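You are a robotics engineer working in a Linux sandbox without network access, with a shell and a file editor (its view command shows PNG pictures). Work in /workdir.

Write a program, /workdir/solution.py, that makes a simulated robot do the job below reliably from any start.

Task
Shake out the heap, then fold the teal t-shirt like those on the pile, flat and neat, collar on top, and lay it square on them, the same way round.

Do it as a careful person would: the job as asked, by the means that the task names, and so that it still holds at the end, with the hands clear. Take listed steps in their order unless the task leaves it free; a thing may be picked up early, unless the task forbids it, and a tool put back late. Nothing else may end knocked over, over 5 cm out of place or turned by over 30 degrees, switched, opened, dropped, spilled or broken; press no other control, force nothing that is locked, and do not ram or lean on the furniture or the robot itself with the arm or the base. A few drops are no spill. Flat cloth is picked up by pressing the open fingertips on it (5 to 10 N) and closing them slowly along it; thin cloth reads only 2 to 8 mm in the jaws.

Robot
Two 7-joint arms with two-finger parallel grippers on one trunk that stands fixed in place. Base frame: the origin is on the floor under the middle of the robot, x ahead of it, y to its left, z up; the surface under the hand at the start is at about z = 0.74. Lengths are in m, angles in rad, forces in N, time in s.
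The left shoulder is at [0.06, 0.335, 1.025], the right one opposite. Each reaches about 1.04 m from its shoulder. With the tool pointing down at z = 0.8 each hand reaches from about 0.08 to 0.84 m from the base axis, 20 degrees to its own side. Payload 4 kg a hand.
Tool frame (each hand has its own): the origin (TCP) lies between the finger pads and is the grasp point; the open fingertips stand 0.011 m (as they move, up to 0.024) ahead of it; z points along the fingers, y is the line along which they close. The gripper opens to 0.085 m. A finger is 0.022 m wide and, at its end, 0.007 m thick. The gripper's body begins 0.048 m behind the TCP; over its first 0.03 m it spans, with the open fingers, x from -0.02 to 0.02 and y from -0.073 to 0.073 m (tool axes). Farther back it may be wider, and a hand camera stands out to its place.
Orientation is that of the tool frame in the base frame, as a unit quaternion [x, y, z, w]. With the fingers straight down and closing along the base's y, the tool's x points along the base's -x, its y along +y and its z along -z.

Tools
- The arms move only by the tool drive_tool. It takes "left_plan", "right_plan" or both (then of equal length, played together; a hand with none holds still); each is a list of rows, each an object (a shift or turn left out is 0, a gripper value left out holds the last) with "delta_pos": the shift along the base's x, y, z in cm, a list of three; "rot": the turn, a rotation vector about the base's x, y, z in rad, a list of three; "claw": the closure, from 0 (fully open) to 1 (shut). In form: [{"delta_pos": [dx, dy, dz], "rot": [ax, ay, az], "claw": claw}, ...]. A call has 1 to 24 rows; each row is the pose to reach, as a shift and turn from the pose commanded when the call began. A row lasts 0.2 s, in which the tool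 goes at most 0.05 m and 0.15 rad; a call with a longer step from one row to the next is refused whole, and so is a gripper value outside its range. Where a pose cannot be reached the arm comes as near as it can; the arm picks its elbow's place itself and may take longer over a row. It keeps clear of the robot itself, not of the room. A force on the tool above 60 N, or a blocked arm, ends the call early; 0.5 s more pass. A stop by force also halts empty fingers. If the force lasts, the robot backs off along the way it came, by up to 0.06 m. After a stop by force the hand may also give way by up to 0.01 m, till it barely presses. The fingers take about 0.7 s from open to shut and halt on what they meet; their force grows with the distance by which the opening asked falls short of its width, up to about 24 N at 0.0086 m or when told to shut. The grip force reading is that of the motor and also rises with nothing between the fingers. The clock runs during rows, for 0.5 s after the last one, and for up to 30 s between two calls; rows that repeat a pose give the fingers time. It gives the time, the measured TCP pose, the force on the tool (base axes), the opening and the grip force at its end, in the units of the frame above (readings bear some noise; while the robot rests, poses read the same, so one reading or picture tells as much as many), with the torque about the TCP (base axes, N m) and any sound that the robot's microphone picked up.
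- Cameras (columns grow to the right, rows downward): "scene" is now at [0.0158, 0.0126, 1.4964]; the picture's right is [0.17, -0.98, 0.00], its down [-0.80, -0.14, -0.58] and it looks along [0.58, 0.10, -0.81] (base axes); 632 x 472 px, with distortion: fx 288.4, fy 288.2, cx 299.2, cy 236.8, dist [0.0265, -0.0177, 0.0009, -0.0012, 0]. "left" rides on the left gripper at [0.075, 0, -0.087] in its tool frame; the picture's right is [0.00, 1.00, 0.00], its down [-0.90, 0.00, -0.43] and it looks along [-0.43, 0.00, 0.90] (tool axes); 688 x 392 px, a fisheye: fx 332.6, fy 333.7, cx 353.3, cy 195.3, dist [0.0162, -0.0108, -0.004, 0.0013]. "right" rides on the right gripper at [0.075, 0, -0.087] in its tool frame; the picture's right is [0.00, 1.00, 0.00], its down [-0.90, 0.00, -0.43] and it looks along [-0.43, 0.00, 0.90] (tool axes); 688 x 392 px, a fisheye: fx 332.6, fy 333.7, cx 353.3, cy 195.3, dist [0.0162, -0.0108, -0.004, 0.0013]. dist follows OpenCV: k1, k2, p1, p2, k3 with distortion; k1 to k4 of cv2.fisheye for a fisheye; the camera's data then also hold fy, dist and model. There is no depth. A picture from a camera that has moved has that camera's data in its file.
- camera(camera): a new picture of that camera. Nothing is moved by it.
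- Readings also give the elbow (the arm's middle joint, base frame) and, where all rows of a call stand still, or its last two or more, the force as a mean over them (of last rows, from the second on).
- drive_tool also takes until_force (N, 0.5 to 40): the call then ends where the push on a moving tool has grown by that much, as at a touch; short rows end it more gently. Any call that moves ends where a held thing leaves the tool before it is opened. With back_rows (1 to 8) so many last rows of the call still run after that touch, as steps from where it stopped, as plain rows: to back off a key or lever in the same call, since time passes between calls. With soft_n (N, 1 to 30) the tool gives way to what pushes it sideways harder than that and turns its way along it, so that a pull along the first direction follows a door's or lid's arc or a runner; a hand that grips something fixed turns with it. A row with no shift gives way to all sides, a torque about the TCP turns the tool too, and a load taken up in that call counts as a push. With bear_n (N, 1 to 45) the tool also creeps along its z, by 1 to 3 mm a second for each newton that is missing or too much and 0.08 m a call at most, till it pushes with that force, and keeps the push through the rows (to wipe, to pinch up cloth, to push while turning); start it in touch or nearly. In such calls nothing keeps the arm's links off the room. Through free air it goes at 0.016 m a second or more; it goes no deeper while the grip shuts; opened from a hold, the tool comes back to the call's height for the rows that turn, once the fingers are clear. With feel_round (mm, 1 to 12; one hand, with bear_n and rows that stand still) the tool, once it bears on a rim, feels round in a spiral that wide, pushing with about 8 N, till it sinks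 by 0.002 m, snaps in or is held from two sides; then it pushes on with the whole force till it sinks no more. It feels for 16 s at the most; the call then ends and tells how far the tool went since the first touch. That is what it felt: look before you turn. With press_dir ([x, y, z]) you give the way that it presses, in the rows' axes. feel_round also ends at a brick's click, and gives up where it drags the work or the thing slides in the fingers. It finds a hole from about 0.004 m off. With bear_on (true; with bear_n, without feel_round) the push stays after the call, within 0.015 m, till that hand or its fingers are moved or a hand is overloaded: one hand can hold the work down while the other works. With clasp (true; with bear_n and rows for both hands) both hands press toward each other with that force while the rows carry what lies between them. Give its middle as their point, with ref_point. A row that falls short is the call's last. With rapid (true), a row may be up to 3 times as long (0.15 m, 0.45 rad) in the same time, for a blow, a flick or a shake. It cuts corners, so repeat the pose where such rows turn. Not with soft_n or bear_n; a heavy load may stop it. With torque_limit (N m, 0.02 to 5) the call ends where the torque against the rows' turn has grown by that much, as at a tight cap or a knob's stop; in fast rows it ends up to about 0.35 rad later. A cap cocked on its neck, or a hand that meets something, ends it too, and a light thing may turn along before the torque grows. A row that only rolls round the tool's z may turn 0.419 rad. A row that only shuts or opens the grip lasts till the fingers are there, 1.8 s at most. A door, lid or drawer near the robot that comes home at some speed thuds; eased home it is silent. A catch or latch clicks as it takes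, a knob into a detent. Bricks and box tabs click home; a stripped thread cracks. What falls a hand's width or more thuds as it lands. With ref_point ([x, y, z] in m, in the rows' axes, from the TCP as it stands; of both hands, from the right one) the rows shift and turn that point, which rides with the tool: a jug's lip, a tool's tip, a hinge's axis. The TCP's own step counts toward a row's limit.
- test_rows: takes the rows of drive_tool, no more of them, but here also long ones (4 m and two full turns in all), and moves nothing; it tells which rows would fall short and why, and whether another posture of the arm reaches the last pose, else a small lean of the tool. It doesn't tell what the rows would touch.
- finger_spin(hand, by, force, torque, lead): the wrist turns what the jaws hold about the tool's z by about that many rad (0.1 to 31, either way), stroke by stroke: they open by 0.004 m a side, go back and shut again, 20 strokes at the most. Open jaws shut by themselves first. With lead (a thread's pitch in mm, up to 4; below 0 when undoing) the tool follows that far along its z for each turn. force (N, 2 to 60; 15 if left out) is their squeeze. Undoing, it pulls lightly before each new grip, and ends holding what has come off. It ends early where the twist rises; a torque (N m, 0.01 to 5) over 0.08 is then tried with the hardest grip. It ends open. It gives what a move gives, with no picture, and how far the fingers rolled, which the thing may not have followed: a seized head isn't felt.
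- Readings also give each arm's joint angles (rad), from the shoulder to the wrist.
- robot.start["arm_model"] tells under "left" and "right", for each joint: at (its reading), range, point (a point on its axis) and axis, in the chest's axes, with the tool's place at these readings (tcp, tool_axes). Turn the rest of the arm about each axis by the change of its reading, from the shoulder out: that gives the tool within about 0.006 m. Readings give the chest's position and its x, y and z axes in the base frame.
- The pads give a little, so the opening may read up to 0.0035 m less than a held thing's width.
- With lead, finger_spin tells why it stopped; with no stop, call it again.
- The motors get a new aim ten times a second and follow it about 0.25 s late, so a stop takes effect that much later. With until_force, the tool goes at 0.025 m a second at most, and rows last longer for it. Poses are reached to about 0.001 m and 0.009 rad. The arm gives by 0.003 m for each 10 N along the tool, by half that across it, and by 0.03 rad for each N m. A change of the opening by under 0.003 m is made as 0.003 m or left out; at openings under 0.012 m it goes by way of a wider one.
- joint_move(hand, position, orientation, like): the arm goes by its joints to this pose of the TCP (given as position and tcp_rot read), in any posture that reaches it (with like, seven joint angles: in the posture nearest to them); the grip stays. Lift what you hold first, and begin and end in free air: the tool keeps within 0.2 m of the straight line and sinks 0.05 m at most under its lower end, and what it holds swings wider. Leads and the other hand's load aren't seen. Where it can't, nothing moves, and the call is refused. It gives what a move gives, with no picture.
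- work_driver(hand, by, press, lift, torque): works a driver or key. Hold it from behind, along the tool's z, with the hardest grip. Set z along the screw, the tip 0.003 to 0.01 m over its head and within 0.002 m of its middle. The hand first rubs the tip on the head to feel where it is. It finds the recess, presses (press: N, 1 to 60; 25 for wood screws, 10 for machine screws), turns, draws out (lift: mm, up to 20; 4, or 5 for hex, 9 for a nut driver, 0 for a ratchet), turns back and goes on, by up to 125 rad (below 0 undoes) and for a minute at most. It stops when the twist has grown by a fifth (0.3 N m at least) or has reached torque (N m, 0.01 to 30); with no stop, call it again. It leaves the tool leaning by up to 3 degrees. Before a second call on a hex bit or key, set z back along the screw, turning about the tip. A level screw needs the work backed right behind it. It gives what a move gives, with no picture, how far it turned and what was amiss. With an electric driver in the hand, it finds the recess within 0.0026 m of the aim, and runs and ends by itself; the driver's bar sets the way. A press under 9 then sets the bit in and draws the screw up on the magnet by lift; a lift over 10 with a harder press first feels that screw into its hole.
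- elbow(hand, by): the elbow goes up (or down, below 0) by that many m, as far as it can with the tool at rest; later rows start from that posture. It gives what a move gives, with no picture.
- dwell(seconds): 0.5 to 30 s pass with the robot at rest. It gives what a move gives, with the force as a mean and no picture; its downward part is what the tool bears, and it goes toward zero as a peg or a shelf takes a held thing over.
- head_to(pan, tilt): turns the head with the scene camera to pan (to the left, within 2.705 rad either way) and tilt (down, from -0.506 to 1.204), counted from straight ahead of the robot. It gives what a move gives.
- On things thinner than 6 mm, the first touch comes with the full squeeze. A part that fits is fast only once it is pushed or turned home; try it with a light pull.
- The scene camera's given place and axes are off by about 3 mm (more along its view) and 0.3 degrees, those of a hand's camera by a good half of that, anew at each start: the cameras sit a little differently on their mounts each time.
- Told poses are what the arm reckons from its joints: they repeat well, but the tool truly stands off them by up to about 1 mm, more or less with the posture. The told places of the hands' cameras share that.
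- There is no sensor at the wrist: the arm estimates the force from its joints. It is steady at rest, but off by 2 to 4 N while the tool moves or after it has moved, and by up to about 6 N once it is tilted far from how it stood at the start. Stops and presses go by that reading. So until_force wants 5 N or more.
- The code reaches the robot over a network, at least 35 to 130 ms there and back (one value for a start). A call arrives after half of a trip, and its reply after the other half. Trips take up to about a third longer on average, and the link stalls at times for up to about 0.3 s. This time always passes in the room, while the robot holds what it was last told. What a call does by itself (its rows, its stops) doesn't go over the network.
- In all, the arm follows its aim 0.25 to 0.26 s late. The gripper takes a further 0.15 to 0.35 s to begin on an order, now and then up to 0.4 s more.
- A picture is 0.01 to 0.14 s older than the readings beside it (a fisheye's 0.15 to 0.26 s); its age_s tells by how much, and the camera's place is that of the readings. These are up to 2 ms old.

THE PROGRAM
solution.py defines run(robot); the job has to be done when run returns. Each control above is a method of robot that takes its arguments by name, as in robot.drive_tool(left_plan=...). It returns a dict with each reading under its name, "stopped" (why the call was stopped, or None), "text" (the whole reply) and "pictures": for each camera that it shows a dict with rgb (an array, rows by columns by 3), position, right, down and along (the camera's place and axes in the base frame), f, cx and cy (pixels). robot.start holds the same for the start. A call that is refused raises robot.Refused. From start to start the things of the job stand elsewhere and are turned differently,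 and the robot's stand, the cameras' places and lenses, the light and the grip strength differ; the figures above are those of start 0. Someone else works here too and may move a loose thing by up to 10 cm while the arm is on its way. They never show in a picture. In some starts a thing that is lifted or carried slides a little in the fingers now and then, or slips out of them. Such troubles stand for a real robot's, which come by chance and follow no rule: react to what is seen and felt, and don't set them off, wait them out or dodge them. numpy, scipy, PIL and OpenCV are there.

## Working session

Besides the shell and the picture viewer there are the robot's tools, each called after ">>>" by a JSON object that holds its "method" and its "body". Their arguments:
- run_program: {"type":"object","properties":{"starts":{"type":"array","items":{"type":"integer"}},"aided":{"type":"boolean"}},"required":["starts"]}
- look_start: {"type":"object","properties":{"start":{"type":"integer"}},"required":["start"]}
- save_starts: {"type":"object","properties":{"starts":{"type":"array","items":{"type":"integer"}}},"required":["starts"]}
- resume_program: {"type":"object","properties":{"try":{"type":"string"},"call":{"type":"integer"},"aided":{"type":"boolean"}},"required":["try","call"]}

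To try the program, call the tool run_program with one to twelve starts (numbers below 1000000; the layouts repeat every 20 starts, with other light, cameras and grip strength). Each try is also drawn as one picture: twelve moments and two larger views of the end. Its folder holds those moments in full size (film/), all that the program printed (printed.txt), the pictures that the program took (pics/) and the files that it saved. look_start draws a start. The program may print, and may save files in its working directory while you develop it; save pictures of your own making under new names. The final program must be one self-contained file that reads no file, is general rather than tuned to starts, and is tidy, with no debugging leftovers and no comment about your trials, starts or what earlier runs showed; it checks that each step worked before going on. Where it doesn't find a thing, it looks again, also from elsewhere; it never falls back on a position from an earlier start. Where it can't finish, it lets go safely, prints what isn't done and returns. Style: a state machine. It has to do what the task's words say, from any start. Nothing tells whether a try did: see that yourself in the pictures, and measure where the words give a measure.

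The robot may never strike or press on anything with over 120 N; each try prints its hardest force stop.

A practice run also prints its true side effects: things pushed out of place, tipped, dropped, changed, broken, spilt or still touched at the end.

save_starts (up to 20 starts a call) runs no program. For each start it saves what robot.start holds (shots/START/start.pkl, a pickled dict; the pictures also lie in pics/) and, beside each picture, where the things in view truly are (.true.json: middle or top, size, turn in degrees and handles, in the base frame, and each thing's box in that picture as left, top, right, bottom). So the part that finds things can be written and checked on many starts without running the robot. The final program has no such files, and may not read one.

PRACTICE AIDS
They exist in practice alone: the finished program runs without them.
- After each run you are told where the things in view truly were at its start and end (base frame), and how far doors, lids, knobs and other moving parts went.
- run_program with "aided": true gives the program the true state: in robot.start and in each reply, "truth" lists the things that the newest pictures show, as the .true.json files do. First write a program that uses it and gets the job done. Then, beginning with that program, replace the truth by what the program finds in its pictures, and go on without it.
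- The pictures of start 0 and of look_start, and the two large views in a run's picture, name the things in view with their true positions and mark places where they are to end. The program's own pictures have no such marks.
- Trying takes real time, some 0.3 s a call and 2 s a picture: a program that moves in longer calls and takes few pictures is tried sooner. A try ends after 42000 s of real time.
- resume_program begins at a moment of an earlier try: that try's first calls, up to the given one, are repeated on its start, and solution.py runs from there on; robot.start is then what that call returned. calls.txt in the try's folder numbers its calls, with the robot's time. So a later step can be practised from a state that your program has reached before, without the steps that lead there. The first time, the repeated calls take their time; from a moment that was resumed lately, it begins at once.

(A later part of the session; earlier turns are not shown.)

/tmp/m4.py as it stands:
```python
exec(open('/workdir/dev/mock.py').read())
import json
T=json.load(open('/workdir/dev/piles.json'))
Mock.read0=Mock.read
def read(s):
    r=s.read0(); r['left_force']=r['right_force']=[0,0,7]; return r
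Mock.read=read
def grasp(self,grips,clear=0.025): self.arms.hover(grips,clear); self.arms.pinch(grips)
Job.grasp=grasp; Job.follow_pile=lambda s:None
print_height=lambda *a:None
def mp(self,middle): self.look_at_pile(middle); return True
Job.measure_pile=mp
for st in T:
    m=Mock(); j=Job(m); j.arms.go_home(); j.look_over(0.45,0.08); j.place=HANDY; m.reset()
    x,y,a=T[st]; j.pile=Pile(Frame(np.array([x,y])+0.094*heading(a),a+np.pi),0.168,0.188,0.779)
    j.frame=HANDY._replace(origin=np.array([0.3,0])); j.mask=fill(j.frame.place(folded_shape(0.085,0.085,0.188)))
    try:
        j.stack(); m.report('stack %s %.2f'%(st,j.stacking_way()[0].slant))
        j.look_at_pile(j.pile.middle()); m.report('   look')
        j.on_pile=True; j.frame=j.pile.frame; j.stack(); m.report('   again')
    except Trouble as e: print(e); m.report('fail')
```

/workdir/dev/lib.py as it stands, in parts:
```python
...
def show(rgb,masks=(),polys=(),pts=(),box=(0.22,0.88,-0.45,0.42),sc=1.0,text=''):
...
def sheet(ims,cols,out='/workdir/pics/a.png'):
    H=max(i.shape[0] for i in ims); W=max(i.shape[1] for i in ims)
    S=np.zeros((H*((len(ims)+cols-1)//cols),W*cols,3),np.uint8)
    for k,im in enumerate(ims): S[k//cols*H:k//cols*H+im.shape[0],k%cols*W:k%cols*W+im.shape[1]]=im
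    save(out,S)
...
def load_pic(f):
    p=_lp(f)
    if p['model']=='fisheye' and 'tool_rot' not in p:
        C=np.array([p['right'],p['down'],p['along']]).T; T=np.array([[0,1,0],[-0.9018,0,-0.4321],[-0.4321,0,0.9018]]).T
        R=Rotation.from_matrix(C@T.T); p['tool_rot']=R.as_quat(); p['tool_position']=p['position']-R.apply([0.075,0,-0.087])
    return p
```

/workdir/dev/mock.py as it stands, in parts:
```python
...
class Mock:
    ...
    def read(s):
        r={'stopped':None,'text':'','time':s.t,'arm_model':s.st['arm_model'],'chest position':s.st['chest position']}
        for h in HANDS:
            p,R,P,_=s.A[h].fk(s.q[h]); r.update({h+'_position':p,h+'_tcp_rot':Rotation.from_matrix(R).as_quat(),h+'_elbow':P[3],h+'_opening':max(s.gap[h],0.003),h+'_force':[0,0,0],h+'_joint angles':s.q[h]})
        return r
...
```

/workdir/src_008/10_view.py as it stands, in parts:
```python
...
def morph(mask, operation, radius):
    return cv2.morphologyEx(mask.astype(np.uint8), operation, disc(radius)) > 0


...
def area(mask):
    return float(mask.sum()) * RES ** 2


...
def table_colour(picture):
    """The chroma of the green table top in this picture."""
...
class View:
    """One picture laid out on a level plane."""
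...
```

```bash
cd /workdir && cat dev/x3.py dev/tail.py dev/x2.py
```

```text
VARIANT = lambda: {1: 'V4', 2: 'V1', 3: 'C'}[startno() // 20]
def side_views(job):
    arms, pile = job.arms, job.pile
    m = pile.middle()
    try:
        arms.move({'left': [Pose(np.array([0.5, 0.15]), 1.0, 0.0, gap=OPEN)]})
        arms.move({'right': [Pose(np.array([0.33, -0.32]), pile.top + 0.18, 0.0, gap=OPEN)]})
        d = unit((0.3, -1))
        p = Pose(m - 0.15 * d, pile.top + 0.04, bearing(d), d * 1.05, OPEN)
        arms.move({'left': [p.but(z=p.z + 0.1, lean=p.lean / 2), p]}); arms.picture('left')
    except Trouble as e:
        log('side view', e)
def leans_for(arms, hold, centre, z, facing, least, same):
    out = [next((l for l in np.arange(least, 1.3, 0.02) if arms.reaches(h, hold.poses(centre, z, facing, (l, l))[h])), 1.3) for h in HANDS]
    return (max(out),) * 2 if same else tuple(out)
def rolled_hold(self, facing, points, z0, most, least, same):
    def fits(hold):
        for p, z in itertools.product(points, (z0, self.pile.top + 0.225)):
            leans = leans_for(self.arms, hold, p, z, facing, least, same)
            right = hold.poses(p, z, facing, leans)['right']
            if min((right.behind(TIP) + right.rotation().apply(CAMERA))[1] - 0.062, right.behind(WRIST)[1] - 0.07) < WALL_Y: return 'wall'
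    left, right = 0.54, 0.0
    while True:
        hold = Hold(PACKAGE_SPAN, CAMERAS_OUT, (left, right)); why = fits(hold)
        if why == 'wall' and right < 0.45: right += 0.02; left = max(left, right + min(right, 0.1))
        elif why and left < 0.54: left += 0.02
        else: break
    log('rolls', hold.rolls, why); return hold
def package_grips(hold, edge_point, inward, facing, depth, margin, lean):
    grips = {}
    for hand, pose in hold.poses(edge_point, TABLE_Z + 0.02, facing, (lean, lean)).items():
        grips[hand] = Grip(pose.but(xy=pose.xy + (depth - margin) / 2 * inward, gap=depth + margin), pose.xy + depth * inward)
    return grips
def fold_hem(self):
    frame, length = self.frame, self.pile.length + 0.004
    hem = edge(self.mask, frame, (1, 0), -0.07, 0.07)
    if VARIANT() != 'C':
        grips = {hand: edge_grip(frame.place((hem, SIDE[hand] * PACKAGE_SPAN / 2)), -heading(frame.angle), CAMERAS_OUT[hand], z=TABLE_Z + 0.008) for hand in HANDS}
        self.grasp(grips); self.folds['length'] = length
        self.arms.fold_over({hand: frame.place((0.034, SIDE[hand] * PACKAGE_SPAN / 2)) for hand in HANDS}, TABLE_Z + 0.022, lean=0.0)
        return State.EXAMINE
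    tops = {hand: -edge(self.mask, frame, (-1, 0), *sorted((0.052 * SIDE[hand], 0.068 * SIDE[hand]))) for hand in HANDS}; log('tops', tops, hem)
    grips = {hand: edge_grip(frame.place((tops[hand], SIDE[hand] * PACKAGE_SPAN / 2)), heading(frame.angle), CAMERAS_OUT[hand], z=TABLE_Z + 0.008, depth=0.025) for hand in HANDS}
    self.grasp(grips); self.folds['length'] = length
    self.arms.fold_over({hand: frame.place((hem - 0.025, SIDE[hand] * PACKAGE_SPAN / 2)) for hand in HANDS}, TABLE_Z + 0.022, lean=0.2)
    self.find_shirt(); self.frame = align(self.mask, folded_shape(**self.folds), frame.angle + np.pi)
    return State.STACK
def stack(self):
    if not self.measure_pile(self.pile.middle()): return State.SURVEY
    arms, pile, frame, top, v = self.arms, self.pile, self.frame, self.pile.top, VARIANT()
    facing, here, down = wrap(pile.frame.angle - np.pi), wrap(2 * frame.angle) / 2, heading(frame.angle)
    way, high = heading(facing), top + 0.225
    if v == 'V4':
        start, end = pile.frame.place([(-0.015, 0), (pile.length - 0.014, 0)])
        hold = rolled_hold(self, facing, (end, start), top + 0.16, 0.6, 0.3, True)
        self.grasp(package_grips(hold, frame.place((edge(self.mask, frame, (1, 0), -0.05, 0.05), 0)), -down, here, 0.025, 0.013, -0.1))
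        arms.move(hold.ways((frame.place((0.14, 0)), TABLE_Z + 0.1, here), (frame.place((0.1, 0)), high, here)))
        arms.scene()
        L = lambda c, z, least=0: (c, z, facing, leans_for(arms, hold, c, z, facing, least, True))
        arms.move(hold.ways(L(pile.middle(), high), L(start, high))); arms.scene()
        arms.move(hold.ways(L(start, top + 0.16)))
        st = [L(start - 0.05 * way, top + 0.135, 0.2), L(end + 0.06 * way, top + 0.048, 0.3), L(end, top + 0.02, 0.3)]; log('leans', [s[3] for s in st])
        arms.move(hold.ways(*st)); arms.scene()
        arms.release(HANDS, -way)
    else:
        start, end = pile.frame.place([(pile.length + 0.005, 0), (0.03, 0)])
        hold = rolled_hold(self, facing, (start, end + 0.035 * way), top + 0.05, 0.2, -0.2, False)
        rim = -max(edge(self.mask, frame, (-1, 0), *sorted((0.05 * s, 0.075 * s))) for s in (1, -1)); log('rim', rim)
        point = min(rim, 0.012)
        self.grasp(package_grips(hold, frame.place((point, 0)), down, here, 0.042 - point if v == 'V1' else 0.038 - point, 0.016, 0.15 if v == 'V1' else -0.15))
        arms.move(hold.ways((frame.place((0.07, 0)), TABLE_Z + 0.1, here), (frame.place((0.15, 0)), high, here)))
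        arms.scene()
        L = lambda c, z, least=0: (c, z, facing, leans_for(arms, hold, c, z, facing, least, False))
        arms.move(hold.ways(L(start, high))); arms.scene()
        arms.move(hold.ways(L(start, top + 0.15)))
        st = [L(start + 0.05 * way, top + 0.125, -0.1), L(end - 0.05 * way, top + 0.06, -0.2), L(end, top + 0.035, -0.2)]; log('leans', [s[3] for s in st])
        arms.move(hold.ways(*st)); arms.scene()
        arms.holding = set()
        ways = hold.ways(L(end, top + 0.035, -0.2), L(end, top + 0.035, -0.2), L(end + 0.025 * way, top + 0.04, -0.2), L(end + 0.035 * way, top + 0.08, -0.2))
        arms.move({h: [p.but(gap=0.035) for p in w] for h, w in ways.items()})
    return State.CHECK
Job.fold_hem, Job.stack = fold_hem, stack
def run(robot):
    trace(); log('variant', VARIANT())
    job = Job(Spy(robot)); state = State.SURVEY
    try:
        for _ in range(16):
            last, state = state, getattr(job, state.name.lower())()
            if last is State.CHECK: break
        log('overhang', job.pile.overhang(job.mask))
        side_views(job)
    except Exception:
        log(traceback.format_exc())


# ================================================================ development tail
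import os, re, time, pickle, traceback
np.set_printoptions(precision=3, suppress=True, linewidth=220)
T0 = time.time()
def log(*a):
    with open('log.txt', 'a') as f: print(*a, file=f)
def startno():
    return int(re.search(r'start(\d+)', os.getcwd()).group(1))
class Spy:
    def __init__(s, robot): s.r = robot; s.start = robot.start; s.Refused = robot.Refused; s.n = 0; s.tr = None
    def __getattr__(s, name):
        def call(**kw):
            rep = getattr(s.r, name)(**kw)
            if name != 'camera':
                s.n += 1
                who = [f.name for f in traceback.extract_stack() if f.name not in ('call', 'drive', 'move', '<module>')][-1]
                log('#%d %s/%s t=%.1f' % (s.n, who, name[:5], rep['time']), *['%s p%s F%s o%.4f g%.0f ey%.2f j7 %.1f' % (h[0].upper(), np.array(rep[h+'_position']), np.round(rep[h+'_force']), rep[h+'_opening'], rep[h+'_gripper_force'], rep[h+'_elbow'][1], rep[h+'_joint angles'][6]) for h in HANDS], 'real %.0f' % (time.time() - T0))
                if rep['stopped']: log('   !! stopped', rep['stopped'][:150])
                for l in rep['text'].split('\n'):
                    if any(k in l for k in ('short', 'leant', 'sound', 'heard', 'posture')): log('   !!', l[:200])
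            for t in rep.get('truth', []) or []:
                if isinstance(t, dict) and t['name'].startswith('teal'):
                    line = '    truth own %s neck %s top %s open %s centre %s corners %s' % tuple(t.get(k) for k in ('own_corners', 'neck', 'top_z', 'lies_open', 'centre', 'corners'))
                    if line != s.tr: log(line); s.tr = line
            return rep
        return call
def snapshot(job, tag):
    if job.sight is None: return log('== %s' % tag, job.pile)
    job.count = getattr(job, 'count', 0) + 1
    keep = {k: getattr(job, k) for k in ('pile', 'place', 'frame', 'shaken', 'folds')}
    log('== %s' % tag, keep, 'lie', None if job.lie is None else (job.lie.values, round(job.lie.match, 3)))
    pickle.dump({'pictures': job.sight.pictures, 'mask': job.mask, 'frame': None if job.frame is None else tuple(job.frame), 'lie': None if job.lie is None else job.lie.values, 'tag': tag,
                 'pile': job.pile and (tuple(job.pile.frame), *job.pile[1:]), 'place': job.place and tuple(job.place), 'folds': dict(job.folds), 'z': job.sight.z}, open('s%02d.pkl' % job.count, 'wb'))
def traced(name):
    inner = getattr(Job, name)
    def outer(self):
        try:
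            out = inner(self); log('-> ', out.name); return out
        except Trouble as e:
            log('TROUBLE in', name, e); raise
        finally:
            snapshot(self, 'after ' + name)
    setattr(Job, name, outer)
def trace():
    for st in State:
        if hasattr(Job, st.name.lower()): traced(st.name.lower())
def watch(*names):
    for name in names:
        def wrap_(inner):
            def outer(self, *a, **k):
                out = inner(self, *a, **k); self.robot.camera(camera='scene'); return out
            return outer
        setattr(Folder, name, wrap_(getattr(Folder, name)))
def side_views(job):
    arms, pile = job.arms, job.pile
    m = pile.middle()
    try:
        arms.move({'left': [Pose(np.array([0.5, 0.15]), 1.0, 0.0, gap=OPEN)]})
        p = Pose(m - (0.14, -0.02), pile.top + 0.03, 0.0, np.array([max(0.45, (m[0] - 0.5) * 3), 0]), OPEN)
        arms.move({'right': [p.but(z=p.z + 0.08), p]}); arms.picture('right')
        arms.move({'right': [p.but(z=p.z + 0.1), p.but(xy=np.array([0.33, -0.32]), z=p.z + 0.15, lean=p.lean * 0)]})
        d = unit((0.3, -1))
        p = Pose(m - 0.15 * d, pile.top + 0.03, bearing(d), d * 0.85, OPEN)
        arms.move({'left': [p.but(z=p.z + 0.1, lean=p.lean / 2), p]}); arms.picture('left')
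    except Trouble as e:
        log('side view', e)
_print_frame = print_frame
def print_frame(sight, near):
    f = _print_frame(sight, near); log('   print_frame', f, 'z %.3f' % sight.z); return f
def run(robot):
    trace(); watch('shake')
    job = Job(Spy(robot))
    try:
        job.run()
        log('troubles', job.troubles)
        if job.pile and job.mask is not None: log('overhang', job.pile.overhang(job.mask))
        side_views(job)
    except Exception:
        log(traceback.format_exc())
```

View /workdir/pics/a.png

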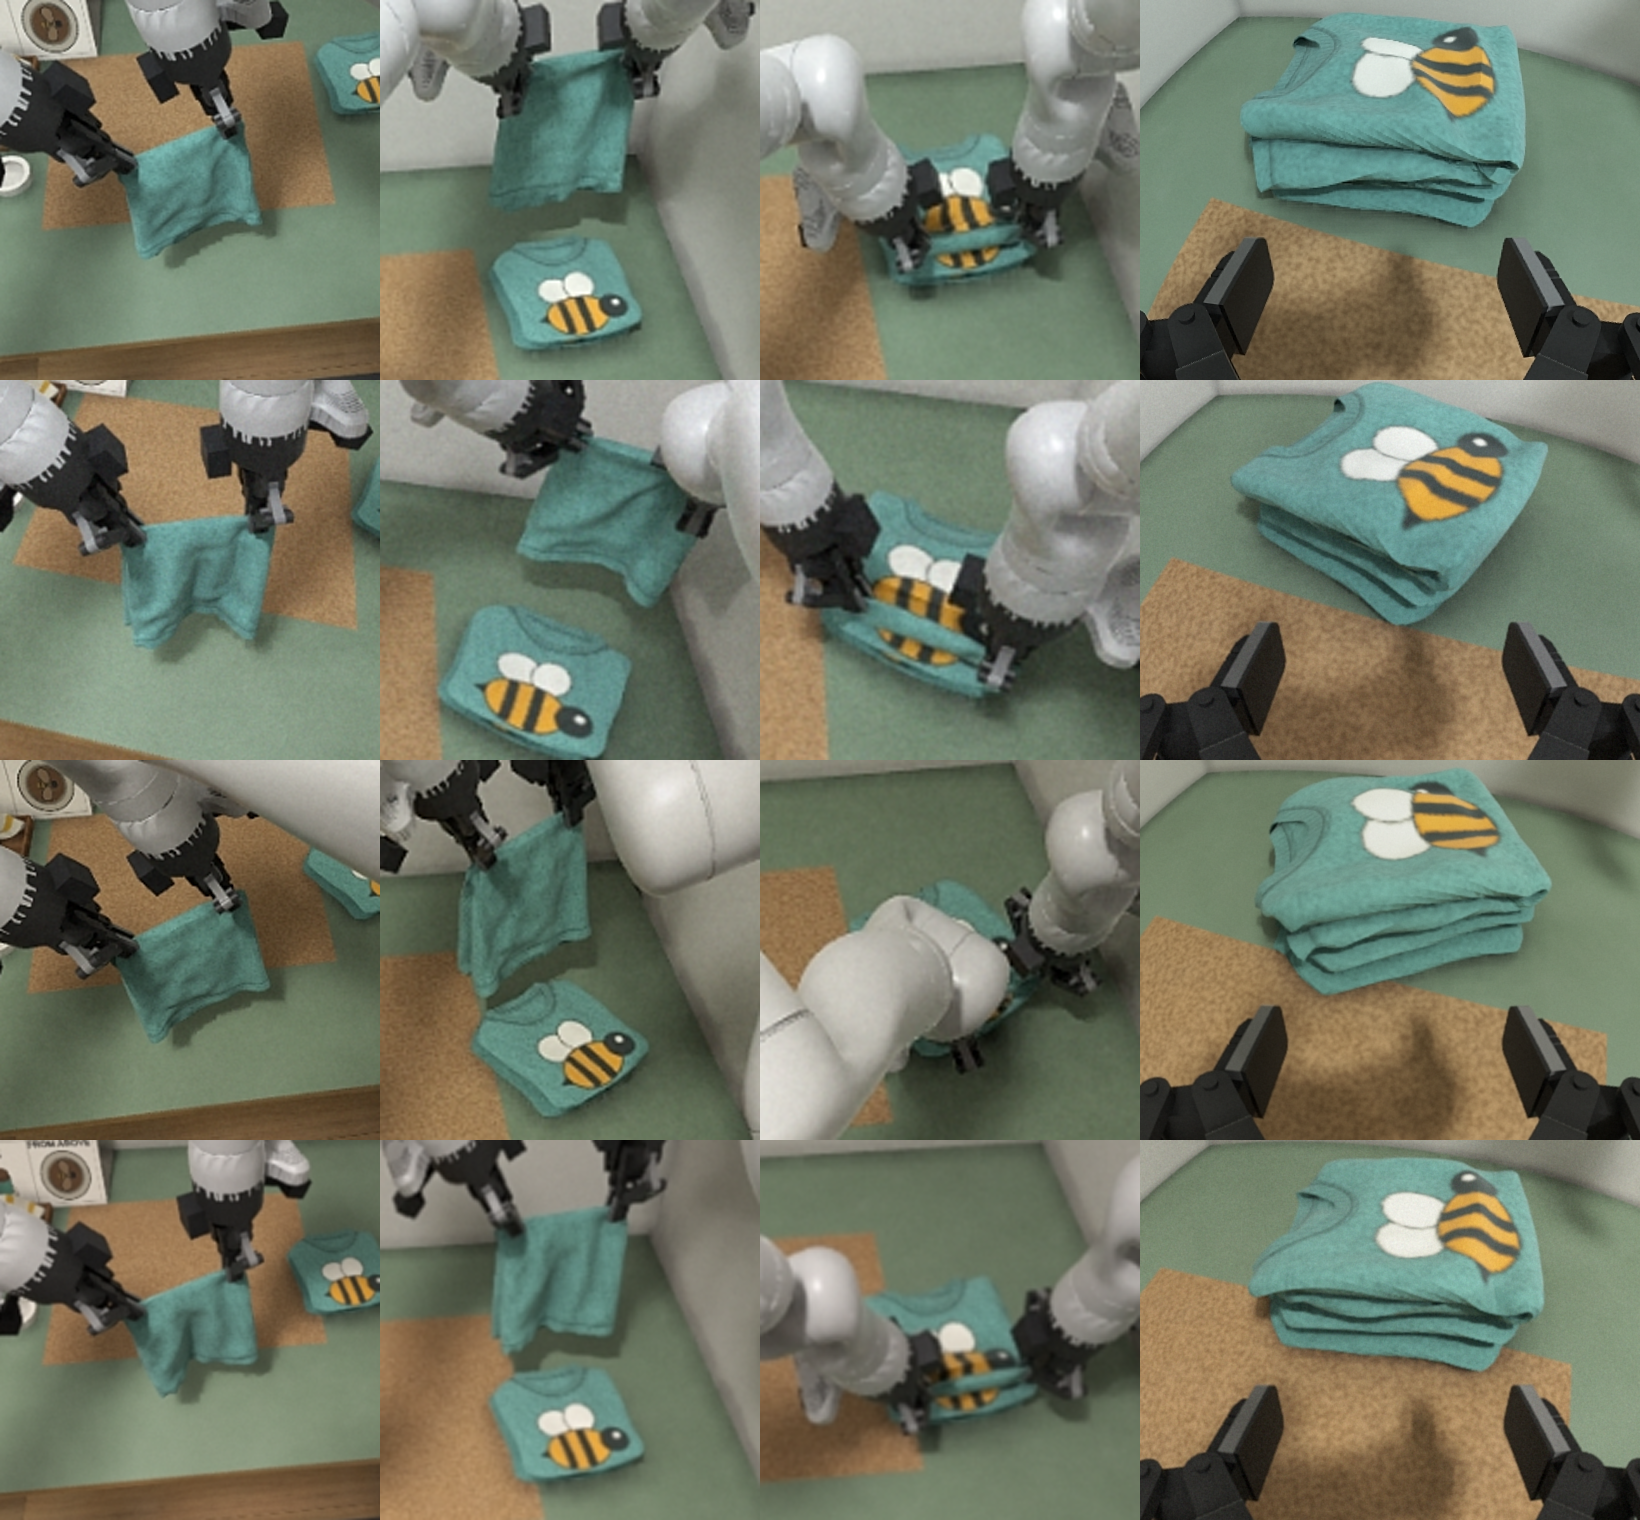

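```bash
cd /workdir && cat dev/lib.py dev/mock.py /tmp/m8.py; ls runs/009_start27 runs/009_start27/pics; tail -30 runs/009_start27/log.txt | cut -c1-260
```

```text
import sys,glob; sys.path.insert(0,'/workdir/dev')
from geo import load_pic,save
for _f in sorted(glob.glob('/workdir/src/[0-7]*.py')): exec(compile(open(_f).read(),_f,'exec'))
np.set_printoptions(precision=3,suppress=True,linewidth=180)
def show(rgb,masks=(),polys=(),pts=(),box=(0.22,0.88,-0.45,0.42),sc=1.0,text=''):
    im=cv2.resize(rgb,None,fx=2,fy=2,interpolation=cv2.INTER_CUBIC)
    cols=[(255,0,0),(0,0,255),(255,0,255),(255,255,0),(0,0,0),(255,255,255)]
    px=lambda P:np.round((np.asarray(P)-ORIGIN)[...,::-1]/RES*2+0.5).astype(np.int32)
    for k,m in enumerate(masks):
        c,_=cv2.findContours(cv2.resize(m.astype(np.uint8),None,fx=2,fy=2,interpolation=cv2.INTER_NEAREST),cv2.RETR_LIST,cv2.CHAIN_APPROX_NONE); cv2.drawContours(im,c,-1,cols[k%6],1)
    for k,p in enumerate(polys):
        if len(p): cv2.polylines(im,[px(p)],True,cols[(k+len(masks))%6],1)
    for p in pts: cv2.circle(im,tuple(int(v) for v in px(p)),4,(255,0,0),-1)
    a=px([box[0],box[2]]); b=px([box[1],box[3]])
    im=np.ascontiguousarray(im[a[1]:b[1],a[0]:b[0]][::-1,::-1])
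    if sc!=1: im=cv2.resize(im,None,fx=sc,fy=sc,interpolation=cv2.INTER_AREA if sc<1 else cv2.INTER_CUBIC)
    for k,t in enumerate(text.split('\n')): cv2.putText(im,t,(3,13+14*k),0,0.42,(255,255,255),3); cv2.putText(im,t,(3,13+14*k),0,0.42,(0,0,0),1)
    return im
def sheet(ims,cols,out='/workdir/pics/a.png'):
    H=max(i.shape[0] for i in ims); W=max(i.shape[1] for i in ims)
    S=np.zeros((H*((len(ims)+cols-1)//cols),W*cols,3),np.uint8)
    for k,im in enumerate(ims): S[k//cols*H:k//cols*H+im.shape[0],k%cols*W:k%cols*W+im.shape[1]]=im
    save(out,S)
def blend(s):
    w=np.array([v.seen*(1e-3+np.exp(-np.linalg.norm(GRID-v.eye[:2],axis=-1)**2/0.01)) for v in s.views])[...,None]
    return ((w*np.array([v.rgb for v in s.views])).sum(0)/(w.sum(0)+1e-9)).astype(np.uint8)

_lp=load_pic
def load_pic(f):
    p=_lp(f)
    if p['model']=='fisheye' and 'tool_rot' not in p:
        C=np.array([p['right'],p['down'],p['along']]).T; T=np.array([[0,1,0],[-0.9018,0,-0.4321],[-0.4321,0,0.9018]]).T
        R=Rotation.from_matrix(C@T.T); p['tool_rot']=R.as_quat(); p['tool_position']=p['position']-R.apply([0.075,0,-0.087])
    return p
import sys,pickle; sys.path.insert(0,'/workdir/dev')
exec(open('/workdir/dev/lib.py').read())
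from kin import Arm
def segdist(a,b,c,d):
    t=np.linspace(0,1,14)[:,None]
    return np.linalg.norm((a+t*(b-a))[:,None]-(c+t*(d-c))[None],axis=2).min()
class Mock:
    class Refused(Exception): pass
    def __init__(s,start=0):
        s.st=pickle.load(open(f'/workdir/shots/{start}/start.pkl','rb')); s.A={h:Arm(s.st,h) for h in HANDS}
        s.q={h:np.array(s.st[h+'_joint angles']) for h in HANDS}; s.gap={h:0.085 for h in HANDS}; s.t=0; s.reset(); s.start=s.read()
    def reset(s): s.clear=9; s.ey=9; s.cy=9; s.short=0; s.lean=0; s.j7=0; s.j6=0; s.lyy=-9; s.at=None
    def report(s,tag=''):
        print('%-14s clear %.3f right elbow y %.3f cam %.3f left %.3f short %.3f lean %.2f j6 %.2f j7 %.2f t %.0f'%(tag,s.clear,s.ey,s.cy,s.lyy,s.short,s.lean,s.j6,s.j7,s.t), s.at if s.clear<0.035 else ''); s.reset()
    def read(s):
        r={'stopped':None,'text':'','time':s.t,'arm_model':s.st['arm_model'],'chest position':s.st['chest position']}
        for h in HANDS:
            p,R,P,_=s.A[h].fk(s.q[h]); r.update({h+'_position':p,h+'_tcp_rot':Rotation.from_matrix(R).as_quat(),h+'_elbow':P[3],h+'_opening':max(s.gap[h],0.003),h+'_force':[0,0,0],h+'_joint angles':s.q[h]})
        return r
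    def caps(s,h):
        t,R,P,_=s.A[h].fk(s.q[h]); cam=t+R@[0.07,0,-0.11]; w=s.gap[h]/2+0.02
        return [(P[1],P[3],0.055),(P[3],P[5],0.05),(P[5],t+R@[0,0,-0.09],0.048),(cam+R@[0,0.03,0],cam-R@[0,0.03,0],0.03),(t+R@[0,0,-0.09],t+R@[0,0,0.02],0.02),(t+R@[0,w,-0.06],t+R@[0,-w,-0.06],0.015)],P,R,t
    def watch(s):
        a,Pl,Rl,tl=s.caps('left'); b,Pr,Rr,tr=s.caps('right')
        c=min((segdist(p,q,u,v)-r-k,i,j) for i,(p,q,r) in enumerate(a) for j,(u,v,k) in enumerate(b))
        if c[0]<s.clear: s.clear=c[0]; s.at=(c[1:],tl.round(2),tr.round(2))
        s.ey=min(s.ey,Pr[3][1],Pr[5][1]); s.cy=min(s.cy,b[3][0][1]-0.03,b[3][1][1]-0.03); s.lyy=max(s.lyy,Pl[3][1])
        s.lean=max(s.lean,np.arccos(min(1,-Rl[2,2])),np.arccos(min(1,-Rr[2,2]))); s.j7=max(s.j7,*[abs(s.q[h][6]) for h in HANDS]); s.j6=max(s.j6,*[abs(s.q[h][5]) for h in HANDS])
    def drive_tool(s,left_plan=None,right_plan=None,rapid=False,**kw):
        plans={h:p for h,p in (('left',left_plan),('right',right_plan)) if p}; base={h:s.A[h].fk(s.q[h])[:2] for h in plans}
        n=len(next(iter(plans.values()))); assert 1<=n<=24; last={h:(np.zeros(3),Rotation.identity()) for h in plans}; k=3 if rapid else 1
        for i in range(n):
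            for h,p in plans.items():
                d=np.array(p[i]['delta_pos'])/100; R=Rotation.from_rotvec(p[i]['rot'])
                if np.linalg.norm(d-last[h][0])>0.05*k or (R*last[h][1].inv()).magnitude()>0.15*k: raise s.Refused('step too long')
                last[h]=(d,R); s.gap[h]=0.085*(1-p[i]['claw'])
                s.q[h],e=s.A[h].ik(s.q[h],base[h][0]+d,R.as_matrix()@base[h][1],it=25); s.short=max(s.short,e)
            s.watch()
        s.t+=0.2*n+0.5
        return s.read()
    def joint_move(s,hand,position,orientation,like):
        s.q[hand],e=s.A[hand].ik(like,np.array(position),Rotation.from_quat(orientation).as_matrix()); s.t+=8; return s.read()
    def elbow(s,hand,by):
        p,R,P,_=s.A[hand].fk(s.q[hand]); u=unit(P[5]-P[1]); e=P[3]-P[1]; a=e@u; r=e-a*u; up=unit(np.array([0,0,1.])-u[2]*u); sw=np.arctan2(np.cross(up,r)@u,up@r)
        for k in np.linspace(sw,np.clip(sw,-0.17,0.17),5):
            y=(P[1]+a*u+Rotation.from_rotvec(u*k).apply(up)*np.linalg.norm(r))[1]; s.q[hand],_=s.A[hand].ik(s.q[hand],p,R,y)
        s.t+=1.4; return s.read()
    def camera(s,camera): return {'pictures':{camera:{}}}
exec(open('/tmp/m4.py').read().split('for st in T:')[0])
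log=lambda *a:print('      ',*a)
exec(open('/workdir/dev/x3.py').read().split('def run(')[0])
Arms.scene=lambda s:None
T['7']=[0.737,-0.321,np.radians(14)]
for v in sys.argv[1:]:
  VARIANT=lambda:v
  for st in ('1','14','7','16','17','5'):
    m=Mock(); j=Job(m); j.arms.go_home(); j.look_over(0.45,0.08); j.place=HANDY; m.reset()
    x,y,a=T[st]; j.pile=Pile(Frame(np.array([x,y])+0.094*heading(a),a+np.pi),0.168,0.188,0.779)
    j.frame=HANDY._replace(origin=np.array([0.3,0]))
    if v=='C': j.frame=Frame(j.frame.place((0.378,0)),j.frame.angle+np.pi)
    j.mask=fill(j.frame.place(folded_shape(0.085,0.085,0.188)))
    try:
        j.stack(); m.report('%s %s'%(v,st))
        j.look_at_pile(j.pile.middle()); side_views(j); m.report('   look')
    except Trouble as e: print(e); m.report('fail')
runs/009_start27:
calls.txt
film
film.png
log.txt
pics
printed.txt
s01.pkl
s02.pkl
s03.pkl
s04.pkl
s05.pkl
s06.pkl
solution.py

runs/009_start27/pics:
000_left.json
000_left.png
000_right.json
000_right.png
000_scene.json
000_scene.png
006_left.json
006_left.png
007_right.json
007_right.png
009_left.json
009_left.png
010_right.json
010_right.png
014_right.json
014_right.png
015_left.json
015_left.png
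018_left.json
018_left.png
019_right.json
019_right.png
021_left.json
021_left.png
022_right.json
022_right.png
025_left.json
025_left.png
045_left.json
045_left.png
046_right.json
046_right.png
048_left.json
048_left.png
064_left.json
064_left.png
065_right.json
065_right.png
067_left.json
067_left.png
    truth own [[0.429, 0.23, 1.135], [0.527, -0.037, 1.133], [0.559, -0.037, 0.828], [0.425, 0.248, 0.828]] neck [0.498, 0.092, 0.779] top 1.146 open 0.13 centre [0.48, 0.093, 0.948] corners [[0.386, 0.207, 0.827], [0.507, -0.061, 0.827], [0.567, -0.033, 0.837
#30 lay_out/drive t=95.2 L p[0.164 0.095 1.155] F[ 2. -1. -2.] o0.0029 g20 ey0.37 j7 -2.7 R p[ 0.256 -0.159  1.153] F[-1.  1. -1.] o0.0029 g20 ey-0.33 j7 1.2 real 1359
    truth own [[0.156, 0.106, 1.134], [0.252, -0.162, 1.13], [0.252, -0.19, 0.826], [0.131, 0.115, 0.83]] neck [0.169, -0.051, 0.779] top 1.145 open 0.21 centre [0.183, -0.04, 0.949] corners [[0.083, 0.085, 0.833], [0.197, -0.204, 0.83], [0.262, -0.187, 0.834]
#31 lay_out/drive t=96.2 L p[0.165 0.094 1.104] F[ 0. -2. -1.] o0.0029 g20 ey0.36 j7 -2.7 R p[ 0.257 -0.159  1.105] F[-0.  1. -0.] o0.0029 g20 ey-0.33 j7 1.3 real 1379
    truth own [[0.157, 0.105, 1.083], [0.252, -0.162, 1.082], [0.267, -0.18, 0.776], [0.144, 0.118, 0.778]] neck [0.211, -0.038, 0.729] top 1.094 open 0.14 centre [0.197, -0.036, 0.898] corners [[0.101, 0.081, 0.778], [0.211, -0.193, 0.779], [0.276, -0.179, 0.
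#32 trail/drive t=99.7 L p[0.594 0.251 0.772] F[-1. -2. -1.] o0.0029 g20 ey0.23 j7 -1.8 R p[ 0.687 -0.003  0.773] F[-1.  0. -0.] o0.0029 g20 ey-0.17 j7 1.4 real 1465
    truth own [[0.59, 0.263, 0.752], [0.688, -0.003, 0.75], [0.459, -0.112, 0.741], [0.305, 0.21, 0.748]] neck [0.309, 0.0, 0.742] top 0.777 open 0.9 centre [0.469, 0.064, 0.745] corners [[0.299, 0.204, 0.75], [0.414, -0.135, 0.759], [0.691, -0.015, 0.758], [0
#33 release/drive t=101.4 L p[0.613 0.258 0.823] F[ 0.  0. -1.] o0.0296 g0 ey0.24 j7 -1.8 R p[0.704 0.003 0.823] F[-1. -0. -2.] o0.0296 g0 ey-0.17 j7 1.4 real 1498
    truth own [[0.604, 0.268, 0.744], [0.692, 0.004, 0.745], [0.459, -0.112, 0.741], [0.306, 0.21, 0.748]] neck [0.309, 0.001, 0.742] top 0.776 open 0.92 centre [0.469, 0.064, 0.745] corners [[0.3, 0.205, 0.749], [0.414, -0.135, 0.757], [0.695, -0.006, 0.746],
->  EXAMINE
== after lay_out {'pile': Pile(frame=Frame(origin=array([ 0.829, -0.301]), angle=np.float64(-2.892231379265564), match=np.float64(0.9326553051126993)), width=0.17782821526882125, length=0.1899727247768287, top=np.float64(0.7720156656448318)), 'place': Frame(or
#34 aim_cameras/drive t=105.4 L p[0.42 0.21 1.13] F[-0.  0. -2.] o0.0848 g0 ey0.36 j7 -0.6 R p[ 0.42 -0.05  1.13] F[-1.  0. -1.] o0.0851 g0 ey-0.29 j7 -1.0 real 1501
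->  FOLD_SIDE
== after examine {'pile': Pile(frame=Frame(origin=array([ 0.829, -0.301]), angle=np.float64(-2.892231379265564), match=np.float64(0.9326553051126993)), width=0.17782821526882125, length=0.1899727247768287, top=np.float64(0.7720156656448318)), 'place': Frame(or
#35 hover/drive t=108.9 L p[0.6   0.261 0.809] F[ 0.  0. -1.] o0.0323 g0 ey0.27 j7 -0.4 R p[0.31 0.21 0.81] F[-1. -1. -1.] o0.0328 g0 ey-0.04 j7 -0.8 real 1506
TROUBLE in fold_side the shirt has been moved
== after fold_side {'pile': Pile(frame=Frame(origin=array([ 0.829, -0.301]), angle=np.float64(-2.892231379265564), match=np.float64(0.9326553051126993)), width=0.17782821526882125, length=0.1899727247768287, top=np.float64(0.7720156656448318)), 'place': Frame(
Traceback (most recent call last):
  File "solution.py", line 1396, in run
    last, state = state, getattr(job, state.name.lower())()
                         ~~~~~~~~~~~~~~~~~~~~~~~~~~~~~~~~^^
  File "solution.py", line 1293, in outer
    out = inner(self); log('-> ', out.name); return out
  File "solution.py", line 1144, in fold_side
    self.grasp(grips)
    ~~~~~~~~~~^^^^^^^
  File "solution.py", line 1000, in grasp
    raise Trouble("the shirt has been moved")
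<run_path>.Trouble: the shirt has been moved
```

```bash
cd /workdir && cat > /tmp/d1.py <<'E'
exec(open('/workdir/dev/lib.py').read())
import pickle
s=pickle.load(open('runs/009_start27/s05.pkl','rb'))
p=load_pic('runs/009_start27/pics/067_left.png')
v=View(p,s['z']); inner=morph(s['mask'],cv2.MORPH_ERODE,0.008)
print(table_colour(p), area(inner&v.masks['bare']), area(inner&v.masks['teal']))
print([table_colour(q) for q in s['pictures']])
sheet([p['rgb'],show(v.rgb,[s['mask'],v.masks['bare']])],2)
E
python /tmp/d1.py; ls runs/008_start7/pics | tr '\n' ' '; grep -n "TROUBLE\|^->" runs/008_start7/log.txt | tr '\n' ' '
```

```text
[ 0.275 -0.135  5.204] 0.015639999999999998 0.0
[array([ 0.081, -0.264,  4.997], dtype=float32), array([ 0.064, -0.246,  4.905], dtype=float32)]
000_left.json 000_left.png 000_right.json 000_right.png 000_scene.json 000_scene.png 006_left.json 006_left.png 007_right.json 007_right.png 009_left.json 009_left.png 010_right.json 010_right.png 014_right.json 014_right.png 015_left.json 015_left.png 018_left.json 018_left.png 019_right.json 019_right.png 021_left.json 021_left.png 022_right.json 022_right.png 025_left.json 025_left.png 037_scene.json 037_scene.png 045_left.json 045_left.png 046_right.json 046_right.png 049_left.json 049_left.png 064_left.json 064_left.png 065_right.json 065_right.png 067_left.json 067_left.png 078_left.json 078_left.png 079_right.json 079_right.png 082_left.json 082_left.png 093_left.json 093_left.png 094_right.json 094_right.png 097_left.json 097_left.png 108_left.json 108_left.png 109_right.json 109_right.png 112_right.json 112_right.png 113_left.json 113_left.png 118_left.json 118_left.png 127_scene.json 127_scene.png 134_right.json 134_right.png 135_left.json 135_left.png 138_left.json 138_left.png 142_left.json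 142_left.png 143_right.json 143_right.png 145_left.json 145_left.png 146_right.json 146_right.png 149_left.json 149_left.png 150_right.json 150_right.png 154_right.json 154_right.png 155_left.json 155_left.png 158_left.json 158_left.png 161_left.json 161_left.png 162_right.json 162_right.png 165_left.json 165_left.png 166_right.json 166_right.png 168_left.json 168_left.png 169_right.json 169_right.png 172_right.json 172_right.png 173_left.json 173_left.png 177_left.json 177_left.png 180_left.json 180_left.png 181_right.json 181_right.png 183_left.json 183_left.png 184_right.json 184_right.png 186_left.json 186_left.png 187_right.json 187_right.png 191_right.json 191_right.png 192_left.json 192_left.png 195_left.json 195_left.png 198_left.json 198_left.png 199_right.json 199_right.png 202_left.json 202_left.png 203_right.json 203_right.png 205_left.json 205_left.png 206_right.json 206_right.png 209_right.json 209_right.png 210_left.json 210_left.png 213_left.json 213_left.png 217_left.json 217_left.png 218_right.json 218_right.png 220_left.json 220_left.png 221_right.json 221_right.png 223_left.json 223_left.png 224_right.json 224_right.png 228_right.json 228_right.png 229_left.json 229_left.png 233_left.json 233_left.png 236_left.json 236_left.png 237_right.json 237_right.png 239_left.json 239_left.png 240_right.json 240_right.png 242_left.json 242_left.png 243_right.json 243_right.png 247_right.json 247_right.png 248_left.json 248_left.png 251_left.json 251_left.png 254_left.json 254_left.png 255_right.json 255_right.png 258_left.json 258_left.png 259_right.json 259_right.png 262_left.json 262_left.png 263_right.json 263_right.png 266_right.json 266_right.png 267_left.json 267_left.png 269_left.json 269_left.png 279_scene.json 279_scene.png 285_right.json 285_right.png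 286_left.json 286_left.png 290_right.json 290_right.png 306_left.json 306_left.png 307_right.json 307_right.png 310_left.json 310_left.png 311_right.json 311_right.png 314_left.json 314_left.png 325_left.json 325_left.png 326_right.json 326_right.png 329_left.json 329_left.png 330_right.json 330_right.png 332_left.json 332_left.png 342_scene.json 342_scene.png 348_left.json 348_left.png 349_right.json 349_right.png 351_left.json 351_left.png 352_right.json 352_right.png 354_left.json 354_left.png 365_scene.json 365_scene.png 371_left.json 371_left.png 372_right.json 372_right.png 374_left.json 374_left.png 375_right.json 375_right.png 378_left.json 378_left.png 388_scene.json 388_scene.png 394_left.json 394_left.png 395_right.json 395_right.png 397_left.json 397_left.png 398_right.json 398_right.png 401_left.json 401_left.png 414_left.json 414_left.png 415_right.json 415_right.png 417_left.json 417_left.png 418_right.json 418_right.png 420_left.json 420_left.png 431_scene.json 431_scene.png 437_left.json 437_left.png 438_right.json 438_right.png 440_left.json 440_left.png 441_right.json 441_right.png 443_left.json 443_left.png 454_scene.json 454_scene.png 460_left.json 460_left.png 461_right.json 461_right.png 463_left.json 463_left.png 464_right.json 464_right.png 467_left.json 467_left.png 479_left.json 479_left.png 480_right.json 480_right.png 483_left.json 483_left.png 484_right.json 484_right.png 486_left.json 486_left.png 496_scene.json 496_scene.png 502_left.json 502_left.png 503_right.json 503_right.png 505_left.json 505_left.png 517_left.json 517_left.png 518_right.json 518_right.png 520_left.json 520_left.png 530_scene.json 530_scene.png 536_left.json 536_left.png 537_right.json 537_right.png 541_left.json 541_left.png 552_left.json 552_left.png 553_right.json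 553_right.png 556_left.json 556_left.png 564_left.json 564_left.png 565_right.json 565_right.png 567_left.json 567_left.png 576_left.json 576_left.png 577_right.json 577_right.png 579_left.json 579_left.png 589_left.json 589_left.png 590_right.json 590_right.png 593_right.json 593_right.png 594_left.json 594_left.png 598_left.json 598_left.png 606_scene.json 606_scene.png 612_right.json 612_right.png 613_left.json 613_left.png 616_right.json 616_right.png 619_left.json 619_left.png 9:->  EXAMINE 12:->  SHAKE_OUT 40:->  EXAMINE 45:->  LAY_OUT 66:->  EXAMINE 69:->  FOLD_SIDE 84:->  EXAMINE 88:->  FOLD_SIDE 103:->  EXAMINE 107:->  FOLD_HEM 124:->  EXAMINE 128:->  STACK 158:->  CHECK 163:->  STACK 167:TROUBLE in stack the shirt has been moved 170:->  EXAMINE 176:->  CHECK 181:->  STACK 185:TROUBLE in stack the shirt has been moved 188:->  EXAMINE 193:->  CHECK 198:->  STACK 202:TROUBLE in stack the shirt has been moved 205:->  EXAMINE 210:->  CHECK 215:->  STACK 219:TROUBLE in stack the shirt has been moved 222:->  EXAMINE 227:->  CHECK 232:->  STACK 236:TROUBLE in stack the shirt has been moved 239:->  EXAMINE 244:->  CHECK 250:->  STACK 254:TROUBLE in stack the shirt has been moved 257:->  EXAMINE 262:->  CHECK 267:->  STACK 271:TROUBLE in stack the shirt has been moved 274:->  EXAMINE 280:->  CHECK 285:->  STACK 312:->  CHECK 317:->  DRAW_OUT 346:->  EXAMINE 349:->  SHAKE_OUT 353:->  DRAW_OUT 372:->  EXAMINE 375:->  SHAKE_OUT 404:->  EXAMINE 408:->  SHAKE_OUT 437:->  EXAMINE 441:->  SHAKE_OUT 470:->  EXAMINE 475:->  SHAKE_OUT 478:->  DRAW_OUT 501:->  EXAMINE 504:->  SHAKE_OUT 533:->  EXAMINE 537:->  SHAKE_OUT 567:->  EXAMINE 572:->  SHAKE_OUT 575:->  DRAW_OUT 593:->  EXAMINE 596:->  SHAKE_OUT 625:->  EXAMINE 629:->  LAY_OUT 650:->  EXAMINE 653:->  SHAKE_OUT 682:->  EXAMINE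 686:->  LAY_OUT 709:->  EXAMINE 712:->  FOLD_SIDE 727:->  EXAMINE 731:->  FOLD_SIDE 746:->  EXAMINE 751:->  FOLD_HEM 768:->  EXAMINE 771:->  STACK 801:->  CHECK 806:->  DONE 
```

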